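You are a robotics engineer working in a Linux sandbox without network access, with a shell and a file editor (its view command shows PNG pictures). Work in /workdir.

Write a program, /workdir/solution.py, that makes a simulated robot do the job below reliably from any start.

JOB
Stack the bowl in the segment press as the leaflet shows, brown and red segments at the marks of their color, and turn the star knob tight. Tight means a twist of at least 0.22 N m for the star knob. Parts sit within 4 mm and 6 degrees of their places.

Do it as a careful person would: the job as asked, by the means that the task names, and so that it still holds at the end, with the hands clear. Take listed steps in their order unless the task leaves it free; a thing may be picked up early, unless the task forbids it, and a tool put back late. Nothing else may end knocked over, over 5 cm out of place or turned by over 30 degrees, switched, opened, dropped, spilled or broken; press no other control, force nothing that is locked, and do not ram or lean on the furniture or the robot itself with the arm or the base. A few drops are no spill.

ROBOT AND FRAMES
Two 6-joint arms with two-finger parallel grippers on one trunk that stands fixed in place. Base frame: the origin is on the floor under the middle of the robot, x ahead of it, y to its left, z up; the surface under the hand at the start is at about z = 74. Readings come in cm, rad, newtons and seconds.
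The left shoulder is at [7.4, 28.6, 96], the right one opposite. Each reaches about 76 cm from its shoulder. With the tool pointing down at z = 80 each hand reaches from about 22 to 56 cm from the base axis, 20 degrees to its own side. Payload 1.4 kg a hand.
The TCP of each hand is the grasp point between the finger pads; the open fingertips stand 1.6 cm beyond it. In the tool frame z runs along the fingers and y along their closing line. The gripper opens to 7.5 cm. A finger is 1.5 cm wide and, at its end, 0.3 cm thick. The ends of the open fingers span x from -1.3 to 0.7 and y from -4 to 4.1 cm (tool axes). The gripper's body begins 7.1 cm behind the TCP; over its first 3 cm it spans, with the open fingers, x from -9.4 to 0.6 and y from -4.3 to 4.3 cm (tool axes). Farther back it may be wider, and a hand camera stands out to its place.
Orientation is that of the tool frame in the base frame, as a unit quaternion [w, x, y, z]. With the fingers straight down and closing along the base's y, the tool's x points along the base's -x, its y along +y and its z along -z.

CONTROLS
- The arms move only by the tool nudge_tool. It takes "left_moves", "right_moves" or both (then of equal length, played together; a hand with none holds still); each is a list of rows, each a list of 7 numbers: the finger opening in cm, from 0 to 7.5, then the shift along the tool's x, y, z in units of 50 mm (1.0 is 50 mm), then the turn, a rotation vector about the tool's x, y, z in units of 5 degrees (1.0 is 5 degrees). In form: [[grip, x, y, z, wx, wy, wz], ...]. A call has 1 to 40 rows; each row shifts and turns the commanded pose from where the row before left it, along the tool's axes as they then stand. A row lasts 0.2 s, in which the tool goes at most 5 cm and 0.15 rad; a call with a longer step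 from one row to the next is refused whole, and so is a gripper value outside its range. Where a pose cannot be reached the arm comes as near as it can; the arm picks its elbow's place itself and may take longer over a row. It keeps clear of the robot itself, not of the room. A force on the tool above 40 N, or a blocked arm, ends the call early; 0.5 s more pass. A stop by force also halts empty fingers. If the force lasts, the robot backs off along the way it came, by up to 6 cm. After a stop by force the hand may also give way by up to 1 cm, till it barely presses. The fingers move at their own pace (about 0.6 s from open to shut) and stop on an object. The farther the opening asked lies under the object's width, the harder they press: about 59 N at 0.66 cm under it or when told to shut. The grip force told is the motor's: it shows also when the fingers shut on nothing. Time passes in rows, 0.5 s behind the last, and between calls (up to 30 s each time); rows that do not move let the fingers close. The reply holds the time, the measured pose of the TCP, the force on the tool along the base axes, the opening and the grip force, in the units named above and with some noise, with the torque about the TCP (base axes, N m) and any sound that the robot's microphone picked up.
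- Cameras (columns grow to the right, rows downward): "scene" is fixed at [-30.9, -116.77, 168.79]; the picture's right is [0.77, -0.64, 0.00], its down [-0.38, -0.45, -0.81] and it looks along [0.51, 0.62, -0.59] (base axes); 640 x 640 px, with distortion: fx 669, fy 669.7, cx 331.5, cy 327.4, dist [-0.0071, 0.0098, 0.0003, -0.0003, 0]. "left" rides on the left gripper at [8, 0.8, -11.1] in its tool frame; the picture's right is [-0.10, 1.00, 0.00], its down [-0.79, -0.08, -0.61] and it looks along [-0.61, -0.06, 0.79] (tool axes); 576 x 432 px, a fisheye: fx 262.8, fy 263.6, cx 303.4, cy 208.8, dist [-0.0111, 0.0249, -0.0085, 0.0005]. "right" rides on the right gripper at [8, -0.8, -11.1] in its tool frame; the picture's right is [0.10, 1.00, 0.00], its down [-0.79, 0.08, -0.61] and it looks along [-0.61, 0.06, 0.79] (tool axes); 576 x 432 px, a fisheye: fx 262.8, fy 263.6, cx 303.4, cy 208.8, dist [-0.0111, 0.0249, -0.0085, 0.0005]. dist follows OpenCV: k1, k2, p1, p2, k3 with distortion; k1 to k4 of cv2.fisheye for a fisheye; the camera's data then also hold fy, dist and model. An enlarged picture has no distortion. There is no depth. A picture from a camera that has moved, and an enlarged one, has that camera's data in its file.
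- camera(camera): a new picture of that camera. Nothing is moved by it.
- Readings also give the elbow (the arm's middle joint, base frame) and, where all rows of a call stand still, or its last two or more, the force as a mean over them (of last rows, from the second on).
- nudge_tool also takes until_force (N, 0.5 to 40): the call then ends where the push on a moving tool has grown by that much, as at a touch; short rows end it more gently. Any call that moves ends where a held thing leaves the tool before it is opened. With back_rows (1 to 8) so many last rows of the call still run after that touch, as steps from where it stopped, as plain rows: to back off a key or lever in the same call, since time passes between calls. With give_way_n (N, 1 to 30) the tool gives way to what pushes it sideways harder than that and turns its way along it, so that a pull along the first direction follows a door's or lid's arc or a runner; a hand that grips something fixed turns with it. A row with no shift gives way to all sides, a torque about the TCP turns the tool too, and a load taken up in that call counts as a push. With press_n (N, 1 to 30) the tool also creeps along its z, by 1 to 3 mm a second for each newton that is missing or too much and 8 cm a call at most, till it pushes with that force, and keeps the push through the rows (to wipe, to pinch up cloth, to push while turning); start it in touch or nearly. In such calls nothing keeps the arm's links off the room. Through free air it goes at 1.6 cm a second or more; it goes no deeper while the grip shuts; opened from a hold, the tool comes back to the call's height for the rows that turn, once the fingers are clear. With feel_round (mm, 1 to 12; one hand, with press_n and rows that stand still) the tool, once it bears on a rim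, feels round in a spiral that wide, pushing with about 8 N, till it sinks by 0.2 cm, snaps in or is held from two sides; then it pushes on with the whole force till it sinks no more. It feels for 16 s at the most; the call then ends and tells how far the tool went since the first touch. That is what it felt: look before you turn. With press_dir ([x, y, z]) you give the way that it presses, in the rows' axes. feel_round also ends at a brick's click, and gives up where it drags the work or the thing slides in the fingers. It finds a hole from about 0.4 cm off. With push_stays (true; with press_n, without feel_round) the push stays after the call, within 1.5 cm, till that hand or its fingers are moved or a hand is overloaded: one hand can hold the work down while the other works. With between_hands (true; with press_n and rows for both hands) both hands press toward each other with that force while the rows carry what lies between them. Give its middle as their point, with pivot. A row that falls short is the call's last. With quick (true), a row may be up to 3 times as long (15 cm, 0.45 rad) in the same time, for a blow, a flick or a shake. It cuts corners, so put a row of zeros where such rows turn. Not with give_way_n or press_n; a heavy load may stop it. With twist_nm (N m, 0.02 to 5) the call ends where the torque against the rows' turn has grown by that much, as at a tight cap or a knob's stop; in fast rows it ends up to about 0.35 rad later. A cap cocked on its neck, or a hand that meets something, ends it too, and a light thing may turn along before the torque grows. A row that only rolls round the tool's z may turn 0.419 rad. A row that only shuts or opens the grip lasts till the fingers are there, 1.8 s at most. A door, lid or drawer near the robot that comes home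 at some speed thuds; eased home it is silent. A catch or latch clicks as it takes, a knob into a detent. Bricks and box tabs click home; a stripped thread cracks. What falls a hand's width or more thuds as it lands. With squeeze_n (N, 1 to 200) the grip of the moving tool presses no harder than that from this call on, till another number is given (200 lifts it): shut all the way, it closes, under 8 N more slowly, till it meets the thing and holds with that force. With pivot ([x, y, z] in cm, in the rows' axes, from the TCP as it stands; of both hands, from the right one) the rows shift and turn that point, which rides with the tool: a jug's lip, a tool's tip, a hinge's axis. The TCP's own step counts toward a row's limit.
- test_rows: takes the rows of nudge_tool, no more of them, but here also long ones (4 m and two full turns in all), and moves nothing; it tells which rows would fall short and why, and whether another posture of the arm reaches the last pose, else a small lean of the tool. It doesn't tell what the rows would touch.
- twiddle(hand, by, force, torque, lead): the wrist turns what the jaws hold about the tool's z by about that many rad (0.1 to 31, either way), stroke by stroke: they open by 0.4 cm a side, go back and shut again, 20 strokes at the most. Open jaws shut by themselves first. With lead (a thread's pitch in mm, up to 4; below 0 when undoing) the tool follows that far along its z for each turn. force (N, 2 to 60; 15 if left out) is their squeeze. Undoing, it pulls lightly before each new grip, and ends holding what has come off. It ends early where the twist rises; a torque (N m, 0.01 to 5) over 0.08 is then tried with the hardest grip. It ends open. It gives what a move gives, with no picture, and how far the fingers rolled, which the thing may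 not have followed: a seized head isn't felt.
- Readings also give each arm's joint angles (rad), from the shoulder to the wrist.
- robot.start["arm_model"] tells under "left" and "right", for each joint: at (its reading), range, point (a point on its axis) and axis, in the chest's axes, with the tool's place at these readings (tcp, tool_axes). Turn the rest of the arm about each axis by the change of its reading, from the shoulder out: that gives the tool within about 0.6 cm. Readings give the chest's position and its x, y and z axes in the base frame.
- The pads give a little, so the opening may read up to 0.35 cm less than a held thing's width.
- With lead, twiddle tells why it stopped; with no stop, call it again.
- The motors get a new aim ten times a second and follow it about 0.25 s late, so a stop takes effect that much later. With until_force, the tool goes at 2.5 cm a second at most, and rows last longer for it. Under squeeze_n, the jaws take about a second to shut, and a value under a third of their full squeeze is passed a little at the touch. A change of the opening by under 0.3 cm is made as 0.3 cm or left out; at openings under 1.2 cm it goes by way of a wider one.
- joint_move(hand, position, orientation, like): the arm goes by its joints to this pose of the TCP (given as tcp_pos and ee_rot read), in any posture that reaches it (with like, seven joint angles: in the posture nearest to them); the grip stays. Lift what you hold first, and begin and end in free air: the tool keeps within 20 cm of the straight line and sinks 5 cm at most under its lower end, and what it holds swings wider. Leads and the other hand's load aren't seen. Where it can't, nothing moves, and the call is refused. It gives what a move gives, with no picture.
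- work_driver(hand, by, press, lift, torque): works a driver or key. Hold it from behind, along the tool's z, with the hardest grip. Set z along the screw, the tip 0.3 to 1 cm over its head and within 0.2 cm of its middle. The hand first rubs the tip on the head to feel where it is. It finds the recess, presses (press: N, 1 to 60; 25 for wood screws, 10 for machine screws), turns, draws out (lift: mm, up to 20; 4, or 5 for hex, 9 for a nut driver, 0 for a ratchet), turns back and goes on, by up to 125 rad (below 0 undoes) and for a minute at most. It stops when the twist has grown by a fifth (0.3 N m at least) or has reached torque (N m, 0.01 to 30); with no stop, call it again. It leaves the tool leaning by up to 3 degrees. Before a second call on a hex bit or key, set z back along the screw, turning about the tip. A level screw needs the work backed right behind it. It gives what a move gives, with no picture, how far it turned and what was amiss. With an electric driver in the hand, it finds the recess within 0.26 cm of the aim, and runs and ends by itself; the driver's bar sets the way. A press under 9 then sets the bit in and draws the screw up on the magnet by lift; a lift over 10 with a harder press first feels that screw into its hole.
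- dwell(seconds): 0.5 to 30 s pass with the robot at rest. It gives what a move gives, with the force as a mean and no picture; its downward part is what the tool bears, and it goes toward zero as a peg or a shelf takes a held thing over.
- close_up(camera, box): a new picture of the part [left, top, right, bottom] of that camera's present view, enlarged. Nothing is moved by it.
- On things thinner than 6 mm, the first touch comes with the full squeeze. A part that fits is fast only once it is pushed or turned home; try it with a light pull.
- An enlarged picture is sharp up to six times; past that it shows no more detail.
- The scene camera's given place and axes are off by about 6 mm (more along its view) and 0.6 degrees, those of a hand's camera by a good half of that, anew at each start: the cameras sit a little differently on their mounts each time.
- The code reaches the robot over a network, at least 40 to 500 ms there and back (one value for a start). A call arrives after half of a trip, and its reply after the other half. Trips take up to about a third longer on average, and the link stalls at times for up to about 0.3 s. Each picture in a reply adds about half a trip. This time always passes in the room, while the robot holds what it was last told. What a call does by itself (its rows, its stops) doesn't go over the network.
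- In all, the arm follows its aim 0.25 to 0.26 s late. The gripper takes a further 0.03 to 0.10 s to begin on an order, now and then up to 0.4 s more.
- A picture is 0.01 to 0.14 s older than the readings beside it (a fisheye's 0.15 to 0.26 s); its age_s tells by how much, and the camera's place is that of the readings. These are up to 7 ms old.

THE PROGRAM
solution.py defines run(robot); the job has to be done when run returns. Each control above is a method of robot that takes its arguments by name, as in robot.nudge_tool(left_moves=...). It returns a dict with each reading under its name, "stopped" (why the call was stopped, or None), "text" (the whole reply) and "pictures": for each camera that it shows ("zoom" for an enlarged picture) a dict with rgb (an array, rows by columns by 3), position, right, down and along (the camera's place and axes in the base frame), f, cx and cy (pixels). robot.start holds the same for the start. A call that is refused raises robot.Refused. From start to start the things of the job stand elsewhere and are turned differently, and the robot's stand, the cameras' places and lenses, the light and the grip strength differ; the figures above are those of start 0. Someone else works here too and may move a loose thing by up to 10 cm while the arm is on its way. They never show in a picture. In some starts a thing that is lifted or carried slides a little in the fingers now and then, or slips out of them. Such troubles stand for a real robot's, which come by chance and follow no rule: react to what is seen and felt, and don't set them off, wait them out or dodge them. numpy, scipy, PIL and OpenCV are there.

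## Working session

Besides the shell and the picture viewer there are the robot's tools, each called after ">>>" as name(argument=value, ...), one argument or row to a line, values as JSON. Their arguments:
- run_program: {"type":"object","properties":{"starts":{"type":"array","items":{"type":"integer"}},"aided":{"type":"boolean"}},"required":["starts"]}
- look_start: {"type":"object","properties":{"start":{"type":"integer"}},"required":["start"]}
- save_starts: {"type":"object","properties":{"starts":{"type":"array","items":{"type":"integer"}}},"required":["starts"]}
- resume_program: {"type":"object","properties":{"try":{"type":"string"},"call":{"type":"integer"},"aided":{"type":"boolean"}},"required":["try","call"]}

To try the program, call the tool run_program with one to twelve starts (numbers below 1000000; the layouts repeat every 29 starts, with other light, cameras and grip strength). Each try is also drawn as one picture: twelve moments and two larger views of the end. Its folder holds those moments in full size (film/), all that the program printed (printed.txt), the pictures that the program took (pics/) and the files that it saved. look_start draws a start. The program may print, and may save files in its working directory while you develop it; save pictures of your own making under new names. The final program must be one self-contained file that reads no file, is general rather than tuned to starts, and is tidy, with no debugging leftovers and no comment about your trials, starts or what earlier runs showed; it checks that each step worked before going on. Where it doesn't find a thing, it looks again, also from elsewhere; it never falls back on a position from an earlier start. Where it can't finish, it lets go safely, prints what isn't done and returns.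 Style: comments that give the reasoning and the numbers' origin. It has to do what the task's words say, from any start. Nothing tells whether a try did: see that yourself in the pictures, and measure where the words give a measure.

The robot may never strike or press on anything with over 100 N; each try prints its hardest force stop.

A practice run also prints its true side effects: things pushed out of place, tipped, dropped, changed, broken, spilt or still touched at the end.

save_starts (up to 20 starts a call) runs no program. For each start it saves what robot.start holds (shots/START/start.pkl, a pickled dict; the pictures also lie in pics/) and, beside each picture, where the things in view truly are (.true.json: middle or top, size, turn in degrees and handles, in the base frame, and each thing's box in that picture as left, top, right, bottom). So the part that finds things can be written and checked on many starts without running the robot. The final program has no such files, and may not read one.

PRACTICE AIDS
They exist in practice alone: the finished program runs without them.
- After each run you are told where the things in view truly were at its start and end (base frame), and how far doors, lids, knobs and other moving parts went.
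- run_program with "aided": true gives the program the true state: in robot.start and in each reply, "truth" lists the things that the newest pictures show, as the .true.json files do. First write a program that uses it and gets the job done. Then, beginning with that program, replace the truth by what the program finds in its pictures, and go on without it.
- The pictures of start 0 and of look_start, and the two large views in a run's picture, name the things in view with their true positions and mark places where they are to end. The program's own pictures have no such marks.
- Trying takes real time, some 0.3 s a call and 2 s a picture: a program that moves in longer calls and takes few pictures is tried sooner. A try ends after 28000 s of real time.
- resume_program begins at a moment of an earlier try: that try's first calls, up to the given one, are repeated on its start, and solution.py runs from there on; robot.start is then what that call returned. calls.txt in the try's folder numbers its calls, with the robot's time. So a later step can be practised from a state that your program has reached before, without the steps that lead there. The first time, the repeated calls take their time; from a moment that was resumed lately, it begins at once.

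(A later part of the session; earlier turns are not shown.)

```bash
cd /workdir/dev; cat src/10_geometry* src/20_shapes* src/30_view*
```

```text
import collections
import functools

import cv2
import numpy as np
from scipy.spatial import ConvexHull
from scipy.spatial.transform import Rotation

# ---------------------------------------------------------------------------------------------
# Rigid motions. Lengths are in cm, angles in rad, poses are 4 x 4 matrices.
# ---------------------------------------------------------------------------------------------
X, Y, Z = np.eye(3)
DEG = np.pi / 180


def unit(v):
    v = np.asarray(v, float)
    return v / np.maximum(np.linalg.norm(v, axis=-1, keepdims=True), 1e-12)


def norm(v):
    return float(np.linalg.norm(v))


def turn(vector):
    """The rotation matrix of a rotation vector."""
    return cv2.Rodrigues(np.asarray(vector, float).copy())[0]


def turn_vector(matrix):
    return Rotation.from_matrix(matrix).as_rotvec()


def turn_onto(a, b):
    """The least rotation that takes direction a to direction b."""
    axis = np.cross(a, b)
    return turn(unit(axis) * np.arctan2(norm(axis), np.dot(a, b)))


def pose(rotation=None, place=(0, 0, 0)):
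    out = np.eye(4)
    if rotation is not None:
        out[:3, :3] = rotation
    out[:3, 3] = place
    return out


def shift(place):
    return pose(None, place)


def spin(vector):
    return pose(turn(vector))


def inverse(T):
    return pose(T[:3, :3].T, -T[:3, :3].T @ T[:3, 3])


def carry(T, points):
    return np.asarray(points, float) @ T[:3, :3].T + T[:3, 3]


def nudged(T, step):
    """T shifted by step[:3] and turned about its own origin by step[3:], both in the outer axes."""
    return pose(turn(step[3:]) @ T[:3, :3], T[:3, 3] + step[:3])


def gap(T, goal):
    """The step for which nudged(T, step) is the goal."""
    return np.r_[goal[:3, 3] - T[:3, 3], turn_vector(goal[:3, :3] @ T[:3, :3].T)]


def polar(radius, angle, z=0.0):
    return np.array([radius * np.cos(angle), radius * np.sin(angle), z])


def wrap(angle, period=2 * np.pi):
    return (angle + period / 2) % period - period / 2


def yaw_of(T):
    return np.arctan2(T[1, 0], T[0, 0])
# ---------------------------------------------------------------------------------------------
# Shapes: edges to be matched with pictures, and convex solids that hide or hinder.
# ---------------------------------------------------------------------------------------------
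class Solids:
    """A union of convex solids, each given by its corner points."""

    def __init__(self, corners):
        self.corners = [np.asarray(c, float) for c in corners]
        planes = [np.unique(ConvexHull(c).equations.round(4), axis=0) for c in self.corners]
        most = max(len(p) for p in planes)
        self.planes = np.array([np.vstack([p, np.repeat(p[:1], most - len(p), 0)]) for p in planes])
        self.points = np.vstack(self.corners)
        self.low, self.high = self.points.min(0), self.points.max(0)
        self.middle = (self.low + self.high) / 2
        self.radius = float(np.linalg.norm(self.points - self.middle, axis=1).max())

    def skin(self):
        """Points along the edges and across the faces, closer together on small things."""
        spacing, points = np.clip(self.radius / 11, 0.55, 8), [self.points]
        for corners in self.corners:
            for a, b in {tuple(sorted(pair)) for face in ConvexHull(corners).simplices
                         for pair in zip(face, np.roll(face, 1))}:
                points.append(np.linspace(corners[a], corners[b], int(norm(corners[a] - corners[b]) / spacing) + 2))
        points = np.vstack(points)
        return points[np.unique(np.round(points / (0.5 * spacing)), axis=0, return_index=True)[1]]

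    def distance(self, points):
        """A lower bound of each point's distance from the solids; negative inside."""
        return (self.planes[:, :, :3] @ points.T + self.planes[:, :, 3:]).max(1).min(0)

    def hides(self, points, eye, grown=-0.03):
        """Which points are hidden from the eye. Shrunk a little, a solid spares its own edges."""
        at_point = self.planes[:, :, :3] @ points.T + self.planes[:, :, 3:] - grown
        at_eye = (self.planes[:, :, :3] @ eye + self.planes[:, :, 3] - grown)[:, :, None]
        slope = at_eye - at_point
        cut = -at_point / np.where(np.abs(slope) < 1e-9, 1e-9, slope)
        enter = np.where(slope <= -1e-9, cut, 0).max(1)
        leave = np.where(slope > -1e-9, cut, 1).min(1)
        return (enter < leave).any(0)


def apart(body, other, most):
    """The distance between two bodies, or most if it is more. A body is a pair of solids and their pose."""
    (a, A), (b, B) = body, other
    T = inverse(A) @ B
    if norm(np.maximum(np.abs(carry(T, b.middle) - a.middle) - (a.high - a.middle), 0)) < b.radius + most:
        for solids, points in ((a, carry(T, b.skin)), (b, carry(inverse(T), a.skin))):
            points = points[((points > solids.low - most) & (points < solids.high + most)).all(1)]
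            most = min(most, solids.distance(points).min()) if len(points) and most > 0 else most
    return most


class Shape:
    """Edges are (start, end, one face's normal, the other's, round); a round one shows only as an outline."""

    def __init__(self, edges, solids, spacing=0.2):
        rows = []
        for a, b, n1, n2, is_round in edges:
            count = max(1, round(norm(b - a) / spacing))
            for t in (np.arange(count) + 0.5) / count:
                rows.append(np.r_[a + t * (b - a), unit(b - a), unit(n1), unit(n2), is_round])
        rows = np.array(rows)
        self.points, self.along, self.n1, self.n2 = (rows[:, i:i + 3] for i in (0, 3, 6, 9))
        self.round = rows[:, 12] > 0
        self.solids = Solids(solids)
        self.corners = self.solids.points
        self.radius = float(np.linalg.norm(self.corners, axis=1).max())

    def visible(self, eye):
        """The numbers of the edge points that the eye sees, and which of them lie on the outline."""
        sight = unit(eye - self.points)
        front1, front2 = (sight * self.n1).sum(1) > 0, (sight * self.n2).sum(1) > 0
        outline = front1 != front2
        index = np.flatnonzero(np.where(self.round, outline, front1 | front2))
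        index = index[~self.solids.hides(self.points[index], eye)]
        return index, outline[index]


def prism_corners(polygon, low, high):
    return np.array([[x, y, z] for z in (low, high) for x, y in polygon])


def box(x0, x1, y0, y1, low, high):
    return prism_corners(rectangle(x0, x1, y0, y1), low, high)


def prism_edges(polygon, low, high):
    """The edges of a counter-clockwise polygon drawn out along z."""
    p = np.c_[polygon, np.zeros(len(polygon))]
    sides = unit(np.cross(np.roll(p, -1, 0) - p, Z))
    edges = []
    for i, a in enumerate(p):
        b = p[(i + 1) % len(p)]
        edges += [(a + low * Z, b + low * Z, sides[i], -Z, False), (a + high * Z, b + high * Z, sides[i], Z, False),
                  (a + low * Z, a + high * Z, sides[i], sides[i - 1], sides[i] @ sides[i - 1] > np.cos(25 * DEG))]
    return edges


def regular(radius, sides=24, phase=0.0):
    return [polar(radius, phase + 2 * np.pi * i / sides)[:2] for i in range(sides)]


def rectangle(x0, x1, y0, y1):
    return [(x0, y0), (x1, y0), (x1, y1), (x0, y1)]


def painted(polygon, z, facing=Z):
    """The border of a mark or a hole on a level face."""
    p = np.c_[polygon, np.full(len(polygon), z)]
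    return [(a, b, facing, facing, False) for a, b in zip(p, np.roll(p, -1, 0))]


def placed(T, edges):
    R = T[:3, :3]
    return [(carry(T, a), carry(T, b), R @ n1, R @ n2, r) for a, b, n1, n2, r in edges]


# ---------------------------------------------------------------------------------------------
# Pictures, and fitting a shape's edges to them.
# ---------------------------------------------------------------------------------------------
def camera_pose(picture):
    axes = np.array([picture["right"], picture["down"], picture["along"]]).T
    return pose(Rotation.from_matrix(axes).as_matrix(), picture["position"])


# Each material's colours lie along a line in (ln R/G, ln G/B), with the grey of the board at zero.
HUES = {"grey": (-0.02, -0.02, 0.04, 0.03), "green": (-0.22, 0.18, -0.14, 0.22), "maple": (0.05, 0.19, 0.26, 0.5),
        "walnut": (0.19, 0.1, 0.41, 0.35), "padauk": (0.58, 0.12, 1.0, 0.38), "orange": (0.56, 0.48, 0.83, 1.2),
        "yellow": (0.12, 0.85, 0.25, 1.5)}


def hue_table():
    grid = np.stack(np.mgrid[:256, :256], -1) / 100 - 0.6
    distances = []
    for line in HUES.values():
        start, span = np.array(line[:2]), np.subtract(line[2:], line[:2])
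        share = np.clip((grid - start) @ span / (span @ span), 0, 1)
        distances.append(np.linalg.norm(grid - start - share[..., None] * span, axis=-1))
    return np.argmin(distances, 0)


HUE_TABLE = hue_table()


def chroma(rgb, grey):
    logs = np.log((rgb + np.float32(4)) / np.asarray(grey, np.float32))
    return logs[..., :2] - logs[..., 1:]


class View:
    """A square picture free of distortion, with the pose of its camera and a mask of what the hand hides."""

    def __init__(self, rgb, f, centre, camera, grey):
        self.rgb, self.f, self.centre, self.pose, self.grey = rgb, float(f), np.array(centre, float), camera, grey
        self.size = rgb.shape[0]
        self.blind = np.zeros(rgb.shape[:2], np.uint8)
        self.maps = {}

    def smooth(self):
        return cv2.GaussianBlur(self.rgb.astype(np.float32), (0, 0), 1.2)

    def slopes(self):
        """Slopes relative to the brightness around, so that a contrast is the same in light and in shade
        (the 14 keeps the grain in black down), split into brightness and two colour parts."""
        around = cv2.blur(cv2.blur(self.smooth, (13, 13)), (13, 13)) + 14
        mix = np.array([[1 / 3, 1 / 3, 1 / 3], [1.3, -1.3, 0], [0, 1.3, -1.3]], np.float32)
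        return [cv2.transform(cv2.Sobel(self.smooth, -1, *order, scale=1 / 8) / around, mix)
                for order in ((1, 0), (0, 1))]

    def hues(self):
        index = np.clip((chroma(self.smooth, self.grey) + 0.6) * 100, 0, 255).astype(np.uint8)
        return HUE_TABLE[index[..., 0], index[..., 1]]

    def mask(self, colour):
        return self.hues == list(HUES).index(colour)

    def edge_map(self, sector, width):
        """From 0 to 1, whether an edge with one of eight directions passes within about width pixels."""
        if (sector, width) not in self.maps:
            nx, ny = float(np.cos(sector * np.pi / 8)), float(np.sin(sector * np.pi / 8))
            dx, dy = self.slopes
            power = np.maximum(np.square(dx * nx + dy * ny).sum(-1) - 2 * np.square(dy * nx - dx * ny).sum(-1), 0)
            strength = np.where(self.blind > 0, 0.3, power / (power + 0.03 ** 2)).astype(np.float32)
            self.maps[sector, width] = cv2.blur(cv2.dilate(strength, np.ones((width, width))), (width, width))
        return self.maps[sector, width]

    def towards(self, point, radius, scale):
        """The view of a camera in the same place that looks straight at a point, at scale pixels per cm."""
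        size, distance = int(2 * radius * scale) + 1, norm(point - self.eye)
        camera = pose(turn_onto(self.pose[:3, 2], unit(point - self.eye)) @ self.pose[:3, :3], self.eye)
        part = View(np.zeros((size, size, 3)), scale * distance, [size // 2] * 2, camera, self.grey)
        pixels = self.project(self.eye + 10 * part.rays(np.stack(np.mgrid[:size, :size][::-1], -1)))
        shrink = self.scale(point) / scale
        source = cv2.GaussianBlur(self.rgb, (0, 0), 0.4 * shrink) if shrink > 1.5 else self.rgb
        part.rgb = cv2.remap(source, pixels.astype(np.float32), None, cv2.INTER_LINEAR, None, cv2.BORDER_REPLICATE)
        part.blind = (~self.shows(pixels, 1)).astype(np.uint8)
        return part

    @property
    def eye(self):
        return self.pose[:3, 3]

    def project(self, points):
        local = (np.asarray(points, float) - self.eye) @ self.pose[:3, :3]
        return self.centre + self.f * local[..., :2] / np.maximum(local[..., 2:], 0.5)

    def rays(self, pixels):
        flat = (np.asarray(pixels, float) - self.centre) / self.f
        return unit(np.concatenate([flat, np.ones_like(flat[..., :1])], -1)) @ self.pose[:3, :3].T

    def on_level(self, pixels, z):
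        rays = self.rays(pixels)
        return self.eye + rays * ((z - self.eye[2]) / rays[..., 2:])

    def scale(self, point):
        """Pixels per cm at a point."""
        return self.f / max((point - self.eye) @ self.pose[:3, 2], 0.5)

    def shows(self, pixels, border=3):
        inside = ((pixels > border) & (pixels < self.size - 1 - border)).all(-1)
        index = np.clip(pixels, 0, self.size - 1).astype(int)
        return inside & (self.blind[index[..., 1], index[..., 0]] == 0)

    def silhouette(self, solids, T, first=None):
        """A mask of the solids, or of the first so many of them."""
        mask = np.zeros((self.size, self.size), np.uint8)
        for corners in solids.corners[:first]:
            pixels = np.clip(self.project(carry(T, corners)), -4000, 4000)
            cv2.fillConvexPoly(mask, cv2.convexHull(np.round(pixels * 4).astype(np.int32)), 1, shift=2)
        return mask

    def contrast(self, pixels, normals):
        """How strong an edge with that normal is at those pixels; crossing edges count against it."""
        where = pixels.astype(np.float32)
        dx, dy = (cv2.remap(s, where, None, cv2.INTER_LINEAR) for s in self.slopes)
        nx, ny = normals[..., :1].astype(np.float32), normals[..., 1:].astype(np.float32)
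        across, along = dx * nx + dy * ny, dy * nx - dx * ny
        return np.sqrt(np.maximum((across ** 2).sum(-1) - 2 * (along ** 2).sum(-1), 0))


class Outline:
    """The edge points of a posed shape that a view shows, with their normals in the picture."""

    def __init__(self, view, shape, T, hiders=(), most=700):
        index, outer = shape.visible(carry(inverse(T), view.eye))
        keep = view.shows(view.project(carry(T, shape.points[index])))
        for solids, where in hiders:
            back = inverse(where)
            keep &= ~solids.hides(carry(back @ T, shape.points[index]), carry(back, view.eye), 0.03)
        stride = int(keep.sum()) // most + 1
        self.index, self.outer = index[keep][::stride], outer[keep][::stride]
        self.points = carry(T, shape.points[self.index])
        self.pixels = view.project(self.points)
        along = unit(view.project(self.points + 0.01 * shape.along[self.index] @ T[:3, :3].T) - self.pixels)
        self.normals = along[:, ::-1] * [1, -1]
        self.view, self.origin = view, T[:3, 3]

    def __len__(self):
        return len(self.index)

    def jacobian(self):
        """How far each point moves along its normal for a step of the shape (see nudged)."""
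        view = self.view
        local = (self.points - view.eye) @ view.pose[:3, :3]
        outward = -(self.normals * local[:, :2]).sum(1) / local[:, 2]
        push = (view.f / local[:, 2:] * np.c_[self.normals, outward]) @ view.pose[:3, :3].T
        return np.c_[push, np.cross(self.points - self.origin, push)]

    def edges(self, reach):
        """The picture's edges on each normal: their offsets in pixels, and weights from 0 to 1."""
        offsets = np.arange(-reach - 1, reach + 2)
        pixels = self.pixels[:, None] + offsets[None, :, None] * self.normals[:, None]
        along = 2.0 * (self.normals[:, ::-1] * [1, -1])[:, None]
        strength = sum(self.view.contrast(pixels + k * along, self.normals[:, None]) for k in (-1, 0, 1)) / 3
        before, here, after = strength[:, :-2], strength[:, 1:-1], strength[:, 2:]
        peak = (here > before) & (here >= after) & self.view.shows(pixels[:, 1:-1])
        fine = 0.5 * (before - after) / np.minimum(before - 2 * here + after, -1e-6)
        # After the blur, a step of 10 % in tone rises by 0.025 a pixel; grain stays under half of that.
        return offsets[1:-1] + np.clip(fine, -0.5, 0.5), peak * here ** 2 / (here ** 2 + 0.02 ** 2) * (here > 0.006)


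class Fit:
    """A pose found in a picture. match is the share of the visible edge points that lie on an edge."""

    def __init__(self, T, match=0.0, count=0, information=None):
        self.pose, self.match, self.count, self.information = T, match, count, information
        self.score = 0.0


def fit_edges(view, shape, guess, spread, reach=8, hiders=(), prior=None):
    """Pull a shape's edges onto the picture's, first softly from reach pixels away, then sharply.

    spread (six values, as a step) tells how far the pose may be from prior, which is guess unless given.
    """
    T, prior = guess, guess if prior is None else prior
    stiffness = np.diag(1 / np.square(spread)) if np.ndim(spread) == 1 else np.linalg.inv(spread)
    widths = np.geomspace(max(reach / 2, 1.2), 0.9, 3 if reach < 8 else 4)
    for width in widths:
        outline = Outline(view, shape, T, hiders)
        if len(outline) < 12:
            return Fit(guess)
        offsets, weights = outline.edges(int(2.5 * width) + 2)
        J, step, pull = outline.jacobian(), np.zeros(6), gap(T, prior)
        # Neighbouring points share their errors, so all of them count as 40 independent ones at the most.
        share = min(1.0, 40 / len(outline)) / width ** 2
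        for _ in range(8):
            near = weights * np.exp(-0.5 * ((offsets - (J @ step)[:, None]) / width) ** 2)
            total = near.sum(1)
            target = (near * offsets).sum(1) / np.maximum(total, 1e-9)
            trust = share * total / (total + 0.25)
            information = J.T @ (trust[:, None] * J)
            step = np.linalg.solve(information + stiffness, J.T @ (trust * target) + stiffness @ pull)
        T = nudged(T, step)
    hits = (weights * (np.abs(offsets - (J @ step)[:, None]) < 1.6)).max(1)
    # One long edge fits almost anywhere, so the direction that fits worst counts as well.
    ways = np.round(np.arctan2(*outline.normals.T) / (np.pi / 4)) % 4
    worst = min(hits[ways == way].mean() for way in range(4) if (ways == way).mean() > 0.1)
    return Fit(T, float(0.6 * hits.mean() + 0.4 * worst), len(outline), information)


def edge_scores(outline, shifts, width):
    """The share of an outline that lies on the picture's edges, for each shift in pixels."""
    sectors = np.round(np.arctan2(outline.normals[:, 1], outline.normals[:, 0]) / (np.pi / 8)).astype(int) % 8
    scores = np.zeros(len(shifts))
    for sector in np.unique(sectors):
        where = (outline.pixels[sectors == sector][:, None] + shifts).astype(np.float32)
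        scores += cv2.remap(outline.view.edge_map(sector, width), where, None, cv2.INTER_NEAREST).sum(0)
    return scores / max(len(outline), 1)


def square_grid(reach, step):
    line = step * np.arange(-(reach // step), reach // step + 1)
    return np.stack(np.meshgrid(line, line), -1).reshape(-1, 2)


def swung(view, T, pixels):
    """T moved across the line of sight by so many pixels."""
    centre = view.project(T[:3, 3])
    return pose(T[:3, :3], view.eye + view.rays(centre + pixels) * norm(T[:3, 3] - view.eye))


def slide_onto_edges(view, shape, guess, reach, hiders=(), tries=3):
    """Poses within reach cm across the line of sight at which the shape's edges fit best."""
    pixel_reach = reach * view.scale(guess[:3, 3])
    step = max(2, int(pixel_reach / 25))
    shifts = square_grid(pixel_reach, step)
    scores = edge_scores(Outline(view, shape, guess, hiders, most=220), shifts, step // 2 * 2 + 3)
    found = []
    for _ in range(tries):
        best = shifts[scores.argmax()]
        scores[np.linalg.norm(shifts - best, axis=1) < max(8, pixel_reach / 6)] = -1
        found.append(swung(view, guess, best))
    return found
```

```bash
cd /workdir/dev; cat src/35_press* src/37_parts* src/45_hand*
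```

```text
# ---------------------------------------------------------------------------------------------
# The press. Its origin is on the board under the rod, its x points at a red mark. The sizes of
# the press and of the parts are measured from enlarged pictures of them.
# ---------------------------------------------------------------------------------------------
TABLE, BOARD = 74.0, 75.5
BASE_TOP, FLOOR, BOSS_TOP, FENCE_TOP, DIVIDER_TOP, ROD_TOP = 1.96, 2.6, 3.0, 3.21, 3.5, 15.8
POCKETS = 30 * DEG * np.arange(12)  # marks alternate with plain pockets: red, plain, brown, plain
FLOOR_MARK, FENCE_MARK = rectangle(5.96, 7.34, -1.0, 1.0), rectangle(8.18, 8.74, -1.3, 1.3)


def press_shape():
    base, plate, rod = rectangle(-9.5, 9.5, -9.5, 9.5), regular(9.39, 36), regular(0.487, 16)
    boss, fence = regular(5.38 / np.cos(15 * DEG), 12, 15 * DEG), rectangle(8.02, 8.89, -1.93, 1.93)
    edges = painted(base, BASE_TOP) + painted(plate, FLOOR) + painted(boss, BOSS_TOP)
    edges += [e for e in prism_edges(rod, BOSS_TOP + 0.3, ROD_TOP - 1.0) if e[4]]
    solids = [prism_corners(base, 0, BASE_TOP), prism_corners(regular(9.39, 12), BASE_TOP, FLOOR),
              prism_corners(boss, FLOOR, BOSS_TOP), prism_corners(regular(0.487, 8), BOSS_TOP, ROD_TOP)]
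    for number, angle in enumerate(POCKETS):
        T = spin(Z * angle)
        edges += placed(T, painted(fence, FENCE_TOP))
        solids.append(carry(T, prism_corners(fence, FLOOR, FENCE_TOP)))
        solids.append(carry(T @ spin(Z * 15 * DEG), box(5.45, 8.55, -0.1, 0.1, FLOOR, DIVIDER_TOP - 0.05)))
        if number % 2 == 0:
            edges += placed(T, painted(FLOOR_MARK, FLOOR + 0.01) + painted(FENCE_MARK, FENCE_TOP + 0.01))
    for x, y in rectangle(-8.25, 8.25, -8.25, 8.25):
        edges += placed(shift([x, y, 0]), painted(regular(0.6, 6), 2.36))
    return Shape(edges, solids)


PRESS = press_shape()


def from_above(views, level, corner, cells, cell):
    """The views laid onto a level plane, rows along x and columns along y, and which cells they cover."""
    rows, columns = np.mgrid[:cells[0], :cells[1]]
    points = np.stack([corner[0] + cell * rows, corner[1] + cell * columns, np.full(rows.shape, level)], -1)
    picture, seen = np.zeros(points.shape, np.float32), np.zeros(rows.shape, bool)
    for view in views:
        pixels = view.project(points).astype(np.float32)
        shown = view.shows(pixels) & ~seen
        smooth = cv2.GaussianBlur(view.rgb, (0, 0), 2.0)
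        picture[shown] = cv2.remap(smooth, pixels, None, cv2.INTER_LINEAR)[shown]
        seen |= shown
    return picture, seen


def guess_press(views, near, reach):
    """The pose within reach of near at which a drawing of the press from above fits best, and how well."""
    cell, half = 0.5, 23
    cells = 2 * (int(reach / cell) + half) + 1
    corner = np.asarray(near[:2]) - cell * (cells // 2)
    picture, seen = from_above(views, BOARD + FLOOR, corner, (cells, cells), cell)
    if seen.sum() < 500:
        return 0.0, None
    picture[~seen] = np.median(picture[seen], axis=0)

    def features(rgb):
        red = np.maximum(rgb[..., 0] - rgb[..., 1], 0)
        return cv2.GaussianBlur(np.dstack([rgb[..., 1], 2 * red]), (0, 0), 1.0)

    picture, best = features(picture), (0.0, None)
    for yaw in np.arange(0, 120, 5) * DEG:
        drawing = np.full((2 * half + 1, 2 * half + 1, 3), 90, np.float32)
        patches = [(0, regular(9.2), (200, 200, 200))]
        patches += [(angle, mark, (75, 60, 55) if number % 2 else (200, 60, 50))
                    for number, angle in enumerate(POCKETS[::2]) for mark in (FLOOR_MARK, FENCE_MARK)]
        for angle, polygon, colour in patches:
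            pixels = (np.array(polygon) @ turn(Z * (yaw + angle))[:2, :2].T / cell + half)[:, ::-1]
            cv2.fillConvexPoly(drawing, np.round(16 * pixels).astype(np.int32), colour, shift=4)
        scores = cv2.matchTemplate(picture, features(drawing), cv2.TM_CCOEFF_NORMED)
        row, column = np.unravel_index(scores.argmax(), scores.shape)
        if scores[row, column] > best[0]:
            place = corner + cell * (np.array([row, column]) + half)
            best = float(scores[row, column]), pose(turn(Z * yaw), [*place, BOARD])
    return best


def find_press(view, near, reach, hiders=()):
    """Fit the press to a view that shows all of it. The marks repeat every 120 degrees; the base does not."""
    score, guess = guess_press([view], near, reach)
    if score < 0.3:
        return Fit(None)
    loose = [3, 3, 3, 0.1, 0.1, 0.1]
    rough = fit_edges(view, PRESS, guess, loose, 24).pose
    turned = [rough @ spin(Z * third * 120 * DEG) for third in range(3)]
    fits = [fit_edges(view, PRESS, T, loose, 8, [(solids, T @ seat) for solids, seat in hiders]) for T in turned]
    return max(fits, key=lambda fit: fit.match)
# ---------------------------------------------------------------------------------------------
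# The loose parts. Each has its origin at half height, with z up as it sits in the press.
# ---------------------------------------------------------------------------------------------
# The fingers close along a line through a point, on that width; their tips pass the point by depth.
Pinch = collections.namedtuple("Pinch", "point closing width depth cost")


class Kind:
    """A sort of part.

    folds: how often it repeats in a turn about z (0 if it is round). flips: whether upside down is the same.
    rests: the ways it can lie, as the direction that then points down; it may be put down in the first stands.
    slack: by how many degrees it may be let go tilted and still fall into the intended rest.
    """

    def __init__(self, name, colour, shape, folds, flips, rests, pinches, squeeze, slack=0, stands=1):
        self.name, self.colour, self.shape, self.folds, self.flips = name, colour, shape, folds, flips
        self.rests, self.squeeze, self.slack, self.stands = unit(rests), squeeze, slack, stands
        self.pinches = [Pinch(tuple(point), tuple(closing), *rest) for point, closing, *rest in pinches]
        self.solids, self.radius = shape.solids, shape.radius
        self.half = float(shape.corners[:, 2].max())
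        steps = folds or 24
        self.symmetries = np.array([spin(Z * 2 * np.pi * k / steps) @ spin(X * np.pi * flip)
                                    for flip in range(1 + flips) for k in range(steps)])

    def drop(self, T):
        """How far its lowest point lies under its origin."""
        return -float((self.shape.corners @ T[2, :3]).min())

    def lying(self, down, yaw):
        """The pose in which it lies on z = 0 with that direction down."""
        R = turn(Z * yaw) @ (turn(X * np.pi) if down[2] > 0.999 else turn_onto(down, -Z))
        return pose(R, Z * self.drop(R))

    def nearest_rest(self, T):
        """The rest that a pose is nearest to, as a direction of this very pose, and the angle to it."""
        down = -T[2, :3]
        rests = np.vstack([self.rests @ S[:3, :3].T for S in self.symmetries])
        best = rests[(rests @ down).argmax()]
        return best, float(np.arccos(min(best @ down, 1.0)))

    def like(self, T, model):
        """The description of pose T, among those that symmetry allows, which is nearest to a model pose."""
        T = max((T @ S for S in self.symmetries), key=lambda pose_: np.trace(model[:3, :3].T @ pose_[:3, :3]))
        return T if self.folds else T @ spin(Z * yaw_of(inverse(T) @ model))


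def cylinder(radius, low, high, sides=24):
    return prism_edges(regular(radius, sides), low, high), [prism_corners(regular(radius, sides), low, high)]


def segment_kind(wood):
    """A twelfth of a ring, with its long face toward +x."""
    polygon = [(-1.2, -1.195), (1.2, -1.84), (1.2, 1.84), (-1.2, 1.195)]
    shape = Shape(prism_edges(polygon, -1.1, 1.1), [prism_corners(polygon, -1.1, 1.1)], 0.15)
    # The fingertips end at half height, over the press's fence. The slanted faces give a poor hold.
    pinches = [(0 * X, X, 2.4, 0.05, 0), (0 * X, Z, 2.2, 0.25, 0), (0.1 * X, Y, 3.4, 0.25, 13)]
    return Kind(wood + " segment", wood, shape, 1, True, [-Z, polar(1, 105 * DEG), X, -X], pinches, 25, 20, 2)


def ring_kind(wood, outer, inner):
    """A twelve-sided ring, 1.9 high; outer and inner are the distances of its flats from the axis."""
    out, hole = (regular(r / np.cos(15 * DEG), 12, 15 * DEG) for r in (outer, inner))
    shape = Shape(prism_edges(out, -0.95, 0.95) + prism_edges(hole[::-1], -0.95, 0.95),
                  [prism_corners([out[k - 1], out[k], hole[k], hole[k - 1]], -0.95, 0.95) for k in range(12)])
    pinches = [(X * (outer + inner) / 2, X, outer - inner, depth, cost)
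               for depth, cost in ((0.45, 0), (0.1, 2), (-0.2, 5))]
    return Kind(wood + " ring", wood, shape, 12, True, [-Z], pinches, 45)


def spider_kind():
    """A hub with three fins, whose chamfered steps lie 1 mm inside the three rings."""
    low, profile, steps = -3.55, [(1.0, -3.55)], []
    for radius, top in ((5.1, -0.83), (4.0, 1.1), (3.0, 3.05)):
        corners = [(radius, low), (radius, top - 0.54), (radius - 0.32, top)]
        profile, steps, low = profile + corners, steps + [[(0, low), *corners, (0, top)]], top
    hub, solids = cylinder(1.13, -3.55, 3.55, 16)
    edges = [e for e in hub if e[1][2] > 0] + painted(regular(0.55, 12), 3.55)
    fin = [e for e in prism_edges(profile + [(1.0, low)], -0.31, 0.31) if max(e[0][0], e[1][0]) > 1.1]
    for angle in np.arange(3) * 120 * DEG:
        T = spin(Z * angle) @ spin(X * 90 * DEG)
        edges += placed(T, fin)
        solids += [carry(T, prism_corners(step, -0.31, 0.31)) for step in steps]
    pinches = [((r, 0, z), Y, 0.62, 0.6, cost) for r, z, cost in ((2.4, 1.2, 0), (2.9, -0.2, 0), (3.8, -1.6, 2))]
    lying = polar(np.cos(15 * DEG), 60 * DEG, np.sin(15 * DEG))
    return Kind("spider", "orange", Shape(edges, solids), 3, False, [-Z, lying], pinches, 45, 15, 2)


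def disc_kind():
    (plate, plate_solid), (foot, foot_solid) = cylinder(4.17, -1.5, 0, 36), cylinder(2.38, 0.01, 1.5)
    shape = Shape(plate + foot + painted(regular(0.55, 12), 1.5), plate_solid + foot_solid)
    pinches = [(0.75 * Z, X, 4.76, depth, cost) for depth, cost in ((0.3, 0), (0.0, 2))]
    return Kind("base disc", "walnut", shape, 0, False, [-Z], pinches, 35)


def washer_kind():
    edges, solids = cylinder(1.71, -0.75, 0.75)
    edges += painted(regular(0.57, 12), 0.75) + painted(regular(0.57, 12), -0.75, -Z)
    return Kind("washer", "steel", Shape(edges, solids, 0.1), 0, True, [-Z, X], [(0 * X, X, 3.42, 0.2, 0)], 25, 35)


def knob_kind():
    """A hub under a core with six lobes. Black on black, only its outline and its top's rim can be seen."""
    hub, solids = cylinder(0.95, -1.45, -0.15, 16)
    edges = [e for e in hub if e[1][2] < -1.4 or e[4]] + painted(regular(1.5), 1.38)
    solids.append(prism_corners(regular(1.45, 12), -0.15, 1.45))
    lobe, (lobe_solid,) = cylinder(0.69, -0.15, 1.3, 16)
    for angle in POCKETS[::2]:
        T = spin(Z * angle) @ shift(X * 1.69)
        edges += placed(T, [e[:4] + (True,) for e in lobe if e[0][0] + e[1][0] > -0.5])
        solids.append(carry(T, lobe_solid))
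    return Kind("star knob", "black", Shape(edges, solids, 0.1), 6, False, [-Z, polar(1, 30 * DEG), Z],
                [(0.55 * Z, X, 4.76, 0.7, 0)], 30, 10, 2)


MAPLE, WALNUT, PADAUK = (segment_kind(wood) for wood in ("maple", "walnut", "padauk"))
RINGS = [ring_kind("walnut", 7.6, 5.2), ring_kind("maple", 6.5, 4.1), ring_kind("padauk", 5.4, 3.1)]
SPIDER, DISC, WASHER, KNOB = spider_kind(), disc_kind(), washer_kind(), knob_kind()
# How many there are, the largest first: a piece of a ring could otherwise pass for a segment.
STOCK = {**dict.fromkeys([*RINGS, SPIDER, DISC], 1), MAPLE: 6, WALNUT: 3, PADAUK: 3, KNOB: 1, WASHER: 1}
# ---------------------------------------------------------------------------------------------
# The gripper in its tool frame, from the data sheet and from pictures of it.
# ---------------------------------------------------------------------------------------------
TIP = 1.6
FINGER_FRONT = 0.62
# Sections of a finger: z, x of its back edge, and its inner and outer face's distance from the pad.
FINGER = [(TIP, -0.47, 0.0, 0.28), (0.2, -1.74, 0.01, 0.52), (-1.15, -2.97, 0.09, 0.75), (-4.05, -5.6, 0.1, 1.96),
          (-5.5, -9.4, 0.1, 2.45), (-7.1, -9.4, 0.1, 2.45)]


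def finger_solids(opening):
    return [np.array([[x, side * (opening / 2 + y), z] for z, back, inner, outer in pair
                      for x in (back, FINGER_FRONT) for y in (inner, outer)])
            for side in (-1, 1) for pair in (FINGER[0:3:2], FINGER[2:4], FINGER[3:6:2], FINGER[4:6])]


def finger_outline(opening):
    """The lines along which the hand's camera sees the fingers against the background."""
    line = [(-4.83, 0.22, -3.2), (-1.74, 0.01, 0.2), (-0.47, 0.01, TIP), (0.61, 0.01, TIP), (0.61, 0.278, TIP),
            (0.63, 0.754, -1.15), (0.63, 1.96, -4.05)]
    lines = [(np.array(line) + Y * opening / 2) * [1, side, 1] for side in (-1, 1)]
    edges = [(a, b, X, X, False) for points in lines for a, b in zip(points, points[1:])]
    return Shape(edges, [box(-9, 0, -4, 4, -10, -8)], spacing=0.1)


@functools.lru_cache(maxsize=None)
def hand_solids(tenths, side):
    """Fingers at an opening in mm, the body, the camera on its stalk, the roll motor and a socket."""
    camera = np.array([8, 0.8 if side == "left" else -0.8, -11.1])
    cube = box(-1.3, 1.3, -1.3, 1.3, -1.4, 1.3) @ turn(Y * 142 * DEG).T + camera
    stalk = [end + corner for end in ([-2, 0, -12.6], camera + [0.4, 0, -0.6])
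             for corner in box(0, 0.1, -0.7, 0.7, -0.7, 0.7)]
    return Solids(finger_solids(tenths / 10) + [
        box(-9.5, 0.7, -4.4, 4.4, -9.4, -6.5), cube, stalk,
        prism_corners(regular(3.3, 8), -21, -9.4) - 4.4 * X, box(-9.5, -7, -2, 2, -12, -9.4)])


def hand(opening, side):
    return hand_solids(int(round(10 * np.clip(opening, 0, 7.5))), side)
```

```bash
cd /workdir/dev; cat src/55_room* src/60_plan*
```

```text
# ---------------------------------------------------------------------------------------------
# What stands where, and ways through it.
# ---------------------------------------------------------------------------------------------
FIXED = np.eye(4)
TABLE_TOP = Solids([box(-20, 130, -130, 130, TABLE - 10, TABLE)])
# The shelf that carries the arms, the mast behind it, and the two turrets.
TRUNK = Solids([box(-8, 16.3, -44, 44, 80, 92.3), box(-10, 1, -6, 6, 92, 180),
                *(prism_corners(regular(6.5, 8), 92, 103) + [6, y, 0] for y in (-30, 30))])
# Until the table has been seen, the hands keep above the press's rod and before the leaflet.
UNSEEN = Solids([box(16, 130, -130, 130, TABLE, 92.5), box(60, 130, -130, 130, 92, 102)])
# Behind the board stand a tray and the leaflet, which leans back by 22 degrees.
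BEHIND = Solids([[[x, y, z] for y in (-60, 60) for x, z in ((-0.3, 2.5), (8.5, 26), (40, 26), (40, 2.5))]])


class Thing:
    """A part and where it was last seen. One that sits in the press has a seat, its pose on the press."""

    def __init__(self, kind, T):
        self.kind, self.pose, self.seat, self.lost, self.failures = kind, T, None, T is None, 0

    @property
    def body(self):
        return self.kind.solids, self.pose


class Room:
    def __init__(self, arms):
        self.arms, self.things, self.press, self.ground = arms, [], None, None

    def move_press(self, T):
        self.press = T
        for thing in self.things:
            if thing.seat is not None:
                thing.pose = T @ thing.seat

    def bodies(self, but=None):
        return [(PRESS.solids, self.press)] + [t.body for t in self.things if t is not but and not t.lost]

    def obstacles(self, but=None):
        if self.ground is None:
            return [(TRUNK, FIXED), (UNSEEN, FIXED)]
        ground = self.ground
        # A part that lies behind the board shows that there is room for it.
        back = 0 if but is None else carry(inverse(ground.pose), but.pose[:3, 3])[0] + 3
        behind = ground.pose @ shift(X * max(ground.half[0], back))
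        return [(ground.solids, ground.pose), *self.bodies(but), (TABLE_TOP, FIXED), (TRUNK, FIXED), (BEHIND, behind)]

    def clearance(self, arm, q, opening, obstacles, most, held=None, enough=-np.inf):
        """The least distance of the arm, and of what it holds, from the obstacles; it stops under enough."""
        tool, balls = arm.tool_at(q), arm.chain.balls(q) + arm.errors[6:9]
        movers = [(hand(opening, arm.side), tool)] + ([(held[0], tool @ inverse(held[1]))] if held else [])
        for solids, T in obstacles:
            if solids.radius > 9:
                most = min(most, solids.distance(carry(inverse(T), balls)).min() - 4.5)
            for mover in movers:
                most = apart((solids, T), mover, most)
            if most < enough:
                break
        return most

    def route(self, arm, goal, opening, thing=None, grip=None):
        """A list of joint angles that ends with the goal, or None. With a grip, the arm holds the thing."""
        held = None if grip is None else (thing.kind.solids, grip)
        other = self.arms[1 - self.arms.index(arm)]
        obstacles = self.obstacles(thing if held else None) + [(hand(other.opening, other.side), other.tool)]
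        start, margin = arm.joints, 2.2  # the arm cuts corners by about 1 cm, and things are known to 1 cm
        ends = [(arm.tool_at(q)[:3, 3], self.clearance(arm, q, opening, obstacles, margin, held))
                for q in (start, goal)]

        def free(a, b):
            count = int(np.abs(b - a) @ [50, 50, 45, 25, 20, 13] / 2.5) + 2
            for t in sorted(np.linspace(0, 1, count), key=lambda t: (7.7 * t + 0.15) % 1):
                q = a + t * (b - a)
                place = arm.tool_at(q)[:3, 3]
                need = min(margin, *(least - 0.15 + 0.2 * norm(place - end) for end, least in ends))
                if self.clearance(arm, q, opening, obstacles, margin, held, need) < need:
                    return False
            return True

        def raised(q, height):
            T = arm.tool_at(q)
            return q if T[2, 3] > height else arm.nearest(shift(Z * (height - T[2, 3])) @ T, q)

        if free(start, goal):
            return [goal]
        for height in (85, 88, 92, 96, 100, 105):
            up, down = raised(start, height), raised(goal, height)
            for way in ([up, goal], [down, goal], [up, down, goal]):
                if all(free(a, b) for a, b in zip([start] + way, way)):
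                    return way
        # Otherwise a tree of short legs grows from each end until the two see each other.
        random, trees = np.random.default_rng(0), [[[start]], [[goal]]]
        for attempt in range(240):
            tree, opposite = trees[attempt % 2], trees[1 - attempt % 2]
            way = tree[random.integers(len(tree))]
            q = way[-1] + random.normal(size=6) * [0.2, 0.15, 0.2, 0.3, 0.2, 0.5] * random.uniform(0.3, 1.5)
            q = raised(q, arm.tool_at(way[-1])[2, 3])
            if arm.leeway(q) > 0.04 and free(way[-1], q):
                tree.append(way + [q])
                nearest = min(opposite, key=lambda other_way: norm(other_way[-1] - q))
                if free(q, nearest[-1]):
                    first, second = (nearest, tree[-1]) if attempt % 2 else (tree[-1], nearest)
                    return first[1:] + second[::-1]
        return None

    def free_spots(self, thing, count=14):
        """Places on the board, spread out, at which a part can be put down."""
        ground, radius = self.ground, thing.kind.radius
        spots = carry(ground.pose, [[x, y, 0] for x in np.arange(-18, 18, 1.5) for y in np.arange(-42, 42, 1.5)])
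        room = np.min([solids.distance(carry(inverse(T), spots + Z)) for solids, T in self.bodies(thing)], 0) - radius
        room = np.minimum(room, 2 - ground.outside(spots) - radius)
        reach = np.sort([np.linalg.norm((spots - arm.foot)[:, :2], axis=1) for arm in self.arms], 0)
        # Roomy places that both arms reach come first.
        merit = np.minimum(room, 4.5) - 0.1 * np.maximum(reach[1] - 45, 0) - 0.2 * np.maximum(reach[0] - 42, 0)
        merit[(room < 1.2) | (ground.outside(spots) > -0.6 * radius - 1.5)] = -np.inf
        chosen = []
        while len(chosen) < count and merit.max() > -np.inf:
            chosen.append(spots[merit.argmax()])
            merit[np.linalg.norm(spots - chosen[-1], axis=1) < 6] = -np.inf
        return chosen
# ---------------------------------------------------------------------------------------------
# Planning grips. A part may have to be put down on its way, to be turned over or to change hands.
# ---------------------------------------------------------------------------------------------
ANGLES = 72  # directions from which the fingers come, round the closing line
HOVER = 4.5  # from this much higher, the hand's camera sees a part past the fingertips
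CARRY_COST = 10


class Seat:
    """A place in the press. A part arrives at the height arrival over it, and is last aimed at the height gate."""

    def __init__(self, kind, bottom, radius=0.0, angle=0.0, rim=ROD_TOP):
        self.kind, self.thing = kind, None
        self.pose = spin(Z * angle) @ shift([radius, 0, bottom + kind.half])
        self.gate = rim - bottom + 0.4
        self.arrival = HOVER if radius else ROD_TOP - bottom + 1.6


@functools.lru_cache(maxsize=None)
def grips_of(kind, pinch):
    """The tool's poses in the part's frame by way round and angle, and whether only the pads touch it there."""
    point, closing = np.array(pinch.point), np.array(pinch.closing)
    first = unit(np.cross(closing, np.cross(-Z if abs(closing[2]) < 0.9 else X, closing)))
    grips, fair = np.zeros((2, ANGLES, 4, 4)), np.zeros((2, ANGLES), bool)
    for side, angle in np.ndindex(2, ANGLES):
        y, z = closing * (1 - 2 * side), turn(closing * angle * 2 * np.pi / ANGLES) @ first
        grips[side, angle] = grip = pose(np.array([np.cross(y, z), y, z]).T, point + (pinch.depth - TIP) * z)
        fair[side, angle] = all(apart((hand(pinch.width + wider, "left"), grip), (kind.solids, FIXED), 1) > 0.05
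                                for wider in (0.3, 1.8))
    return grips, fair


def skewed(pinch):
    """Pinches that meet the faces 13 degrees askew. They hold well enough to bring a part to a better place."""
    closing = np.array(pinch.closing)
    across = np.cross(closing, Z if abs(closing[2]) < 0.9 else X)
    return [pinch._replace(closing=tuple(turn(13 * DEG * axis) @ closing), width=pinch.width + 0.4, cost=pinch.cost + 6)
            for axis in (across, -across, np.cross(across, closing), np.cross(closing, across))]


def approach(kind, T, tool):
    """The shift from a grip to where the fingers are clear of the part: upward, but along the pads."""
    way = unit(Z - tool[2, 1] * tool[:3, 1])
    top = (carry(T, kind.shape.corners) @ way).max()
    return way * max(HOVER, top - carry(tool, Z * TIP) @ way + 2.0)


def posture_costs(arms, tools, lift, floor):
    """What speaks against each tool pose, for each arm: lean, and joints near their ends there or a lift higher."""
    costs = np.full((len(arms), *tools.shape[:-2]), np.inf, np.float32)
    extremes = np.array([[-0.47, 0, TIP], [0.62, 0, TIP], [-9.4, 0, -5.5], [9.8, 0, -11], [8.2, 0, -9.3]])
    lowest = (tools[..., 2, :3] @ extremes.T).min(-1) + tools[..., 2, 3]
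    fair = (tools[..., 2, 2] < -np.cos(63 * DEG)) & (lowest > floor + 0.1)
    low = tools[fair]
    lean = np.arccos(np.minimum(-low[:, 2, 2], 1))
    for arm, cost in zip(arms, costs):
        if len(low) and np.linalg.norm(low[:, :2, 3] - arm.foot[:2], axis=1).min() < 74:
            leeway = arm.leeway(arm.joints_for(np.array([low, shift(Z * lift) @ low]))).min(0)
            strain = 2.5 * (lean / (30 * DEG)) ** 2 + 4 * np.maximum(1 - leeway / 0.25, 0)
            cost[fair] = np.where(leeway > 0.06, strain, np.inf)
    return costs


class Plan:
    """The first carry on the cheapest way of a thing to one of some seats; its cost is infinite if there is none.

    Places are where it lies, the seats, and rests on free spots. Postures are costed for all of them at once; the
    slower test for collisions is made only along the way that seems best, until a way passes.
    effort 0 allows one carry only, 1 detours, 2 also skewed pinches and less room round the fingers.
    held is the arm, the grip and the pinch of a thing that has been picked up already.
    """

    def __init__(self, room, thing, seats, effort, held=None):
        self.room, self.thing, self.seats, self.effort, kind = room, thing, seats, effort, thing.kind
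        self.obstacles, self.first = room.obstacles(thing), 1 + len(seats)
        self.pinches = kind.pinches + [other for pinch in kind.pinches for other in skewed(pinch)
                                       if effort == 2 and pinch.cost < 10]
        if held:
            arm, grip, pinch = held
            self.pinches.append(pinch._replace(point=tuple(carry(grip, Z * (TIP - pinch.depth))),
                                               closing=tuple(grip[:3, 1]), cost=0))
        grips, fair = map(np.array, zip(*(grips_of(kind, pinch) for pinch in self.pinches)))
        self.grips = kind.symmetries @ grips[:, :, :, None]
        stands = [shift(spot) @ T for spot in room.free_spots(thing, 18 - 5 * effort)
                  for T in orientations(kind, False, kind.stands)[::1 + (kind.folds == 1)]] if effort else []
        self.places = np.array([thing.pose] + [room.press @ seat.pose for seat in seats] + stands)
        lifts = [HOVER] + [seat.arrival for seat in seats] + [HOVER] * len(stands)
        costs = np.stack([posture_costs(room.arms, T @ self.grips, lift, BOARD if number else TABLE)
                          for number, (T, lift) in enumerate(zip(self.places, lifts))], 1)
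        fair[-1] |= bool(held)
        costs += np.where(fair, np.array([pinch.cost / 2 for pinch in self.pinches])[:, None, None], np.inf)[..., None]
        for end in (thing.pose, room.press):  # short carries are better
            costs[:, self.first:].T[...] += 0.02 * np.linalg.norm((self.places - end)[self.first:, :2, 3], axis=1)[:, None]
        costs[:, 1:self.first, len(kind.pinches):len(self.pinches) - bool(held)] = np.inf
        if kind is KNOB:  # it is turned in the grip in which it arrives
            costs[:, 1:self.first, self.grips[..., 2, 2] > -0.995] = np.inf
        passed = set()
        if held:
            angle = int((grips[-1, 0, :, :3, 2] @ grip[:3, 2]).argmax())
            station = room.arms.index(arm), 0, len(self.pinches) - 1, 0, angle, 0
            costs[:, 0], costs[:, :, -1][:, :, :, np.abs(wrap(np.arange(ANGLES) - angle, ANGLES)) > 8] = np.inf, np.inf
            costs[station] = 0
            passed.add(station)
        self.cost = np.inf
        self.choose(costs, passed)

    def choose(self, costs, passed):
        least = costs.min(-1)
        for _ in range(150):
            cost, stations = self.cheapest(least)
            stations = [(*station, int(costs[station].argmin())) for station in stations]
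            doubtful = [station for station in stations if station not in passed]
            for arm, place, pinch, side, angle, symmetry in doubtful:
                # Neighbours of a grip that fails are likely to be tried next, so they are tested right away.
                for step in sorted(range(-4, 5), key=abs):
                    station = arm, place, pinch, side, (angle + step) % ANGLES, symmetry
                    if station not in passed and costs[station] < np.inf:
                        if self.fits(station):
                            passed.add(station)
                            break
                        costs[station] = np.inf
                        least[station[:-1]] = costs[station[:-1]].min()
            if all(station in passed for station in stations):
                break
        if stations and all(station in passed for station in stations):
            pick, put = stations[:2]
            self.cost, self.arm, self.pinch = cost, self.room.arms[pick[0]], self.pinches[pick[2]]
            self.grip, self.seat = self.grips[pick[2:]], self.seat_at(put[1])
            # Where the part is to be let go, told so that the same grip applies.
            self.target = self.places[put[1]] @ self.grips[put[2:]] @ inverse(self.grip)

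    def cheapest(self, least):
        """The least total cost, and the stations on that way: (arm, place, pinch, way round, angle)."""
        first, slack = self.first, self.thing.kind.slack * ANGLES // 360
        tilts = np.arange(-slack, slack + 1)
        puts = least.copy()
        for tilt in tilts:
            np.minimum(puts[:, first:], np.roll(least[:, first:], -tilt, -1) + 0.4 * abs(int(tilt)), puts[:, first:])
        to_go = np.full(len(self.places), np.inf, np.float32)
        for _ in range(4 if len(self.places) > first else 1):
            to_go[0], to_go[1:first] = np.inf, 0
            onward = puts + to_go[:, None, None, None]
            totals = least + onward.min(1, keepdims=True)
            to_go = CARRY_COST + totals.min((0, 2, 3, 4))
        place, stations = 0, []
        while to_go[0] < np.inf and not 0 < place < first:
            arm, pinch, side, angle = map(int, np.unravel_index(totals[:, place].argmin(), totals[:, place].shape))
            stations.append((arm, place, pinch, side, angle))
            place = int(onward[arm, :, pinch, side, angle].argmin())
            if place >= first:
                angles = (angle + tilts) % ANGLES
                angle = int(angles[(least[arm, place, pinch, side, angles] + 0.4 * np.abs(tilts)).argmin()])
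            stations.append((arm, place, pinch, side, angle))
        return float(to_go[0]), stations

    def seat_at(self, place):
        return self.seats[place - 1] if 0 < place < self.first else None

    def fits(self, station):
        arm, place, pinch = station[:3]
        return self.is_clear(self.room.arms[arm], self.places[place], self.grips[station[2:]],
                             self.pinches[pinch].width, self.seat_at(place))

    def spare(self, seat=None):
        """How much wider than the part the fingers open, and how far they keep from other things."""
        return (0.7, 0.08) if seat or self.effort == 2 else (1.8, 0.27)

    def is_clear(self, arm, T, grip, width, seat=None):
        """Whether the open hand can come to a grip of the part at T, and leave it."""
        tool, (wider, margin) = T @ grip, self.spare(seat)
        away = Z * seat.arrival if seat else approach(self.thing.kind, T, tool)
        for share in np.linspace(0, 1, int(norm(away) / 2) + 1):
            q, need = arm.joints_for(shift(share * away) @ tool), margin + 0.02 * share * norm(away)
            if arm.leeway(q) < 0.04 or self.room.clearance(arm, q, width + wider, self.obstacles, 1, None, need) < need:
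                return False
        return True
```

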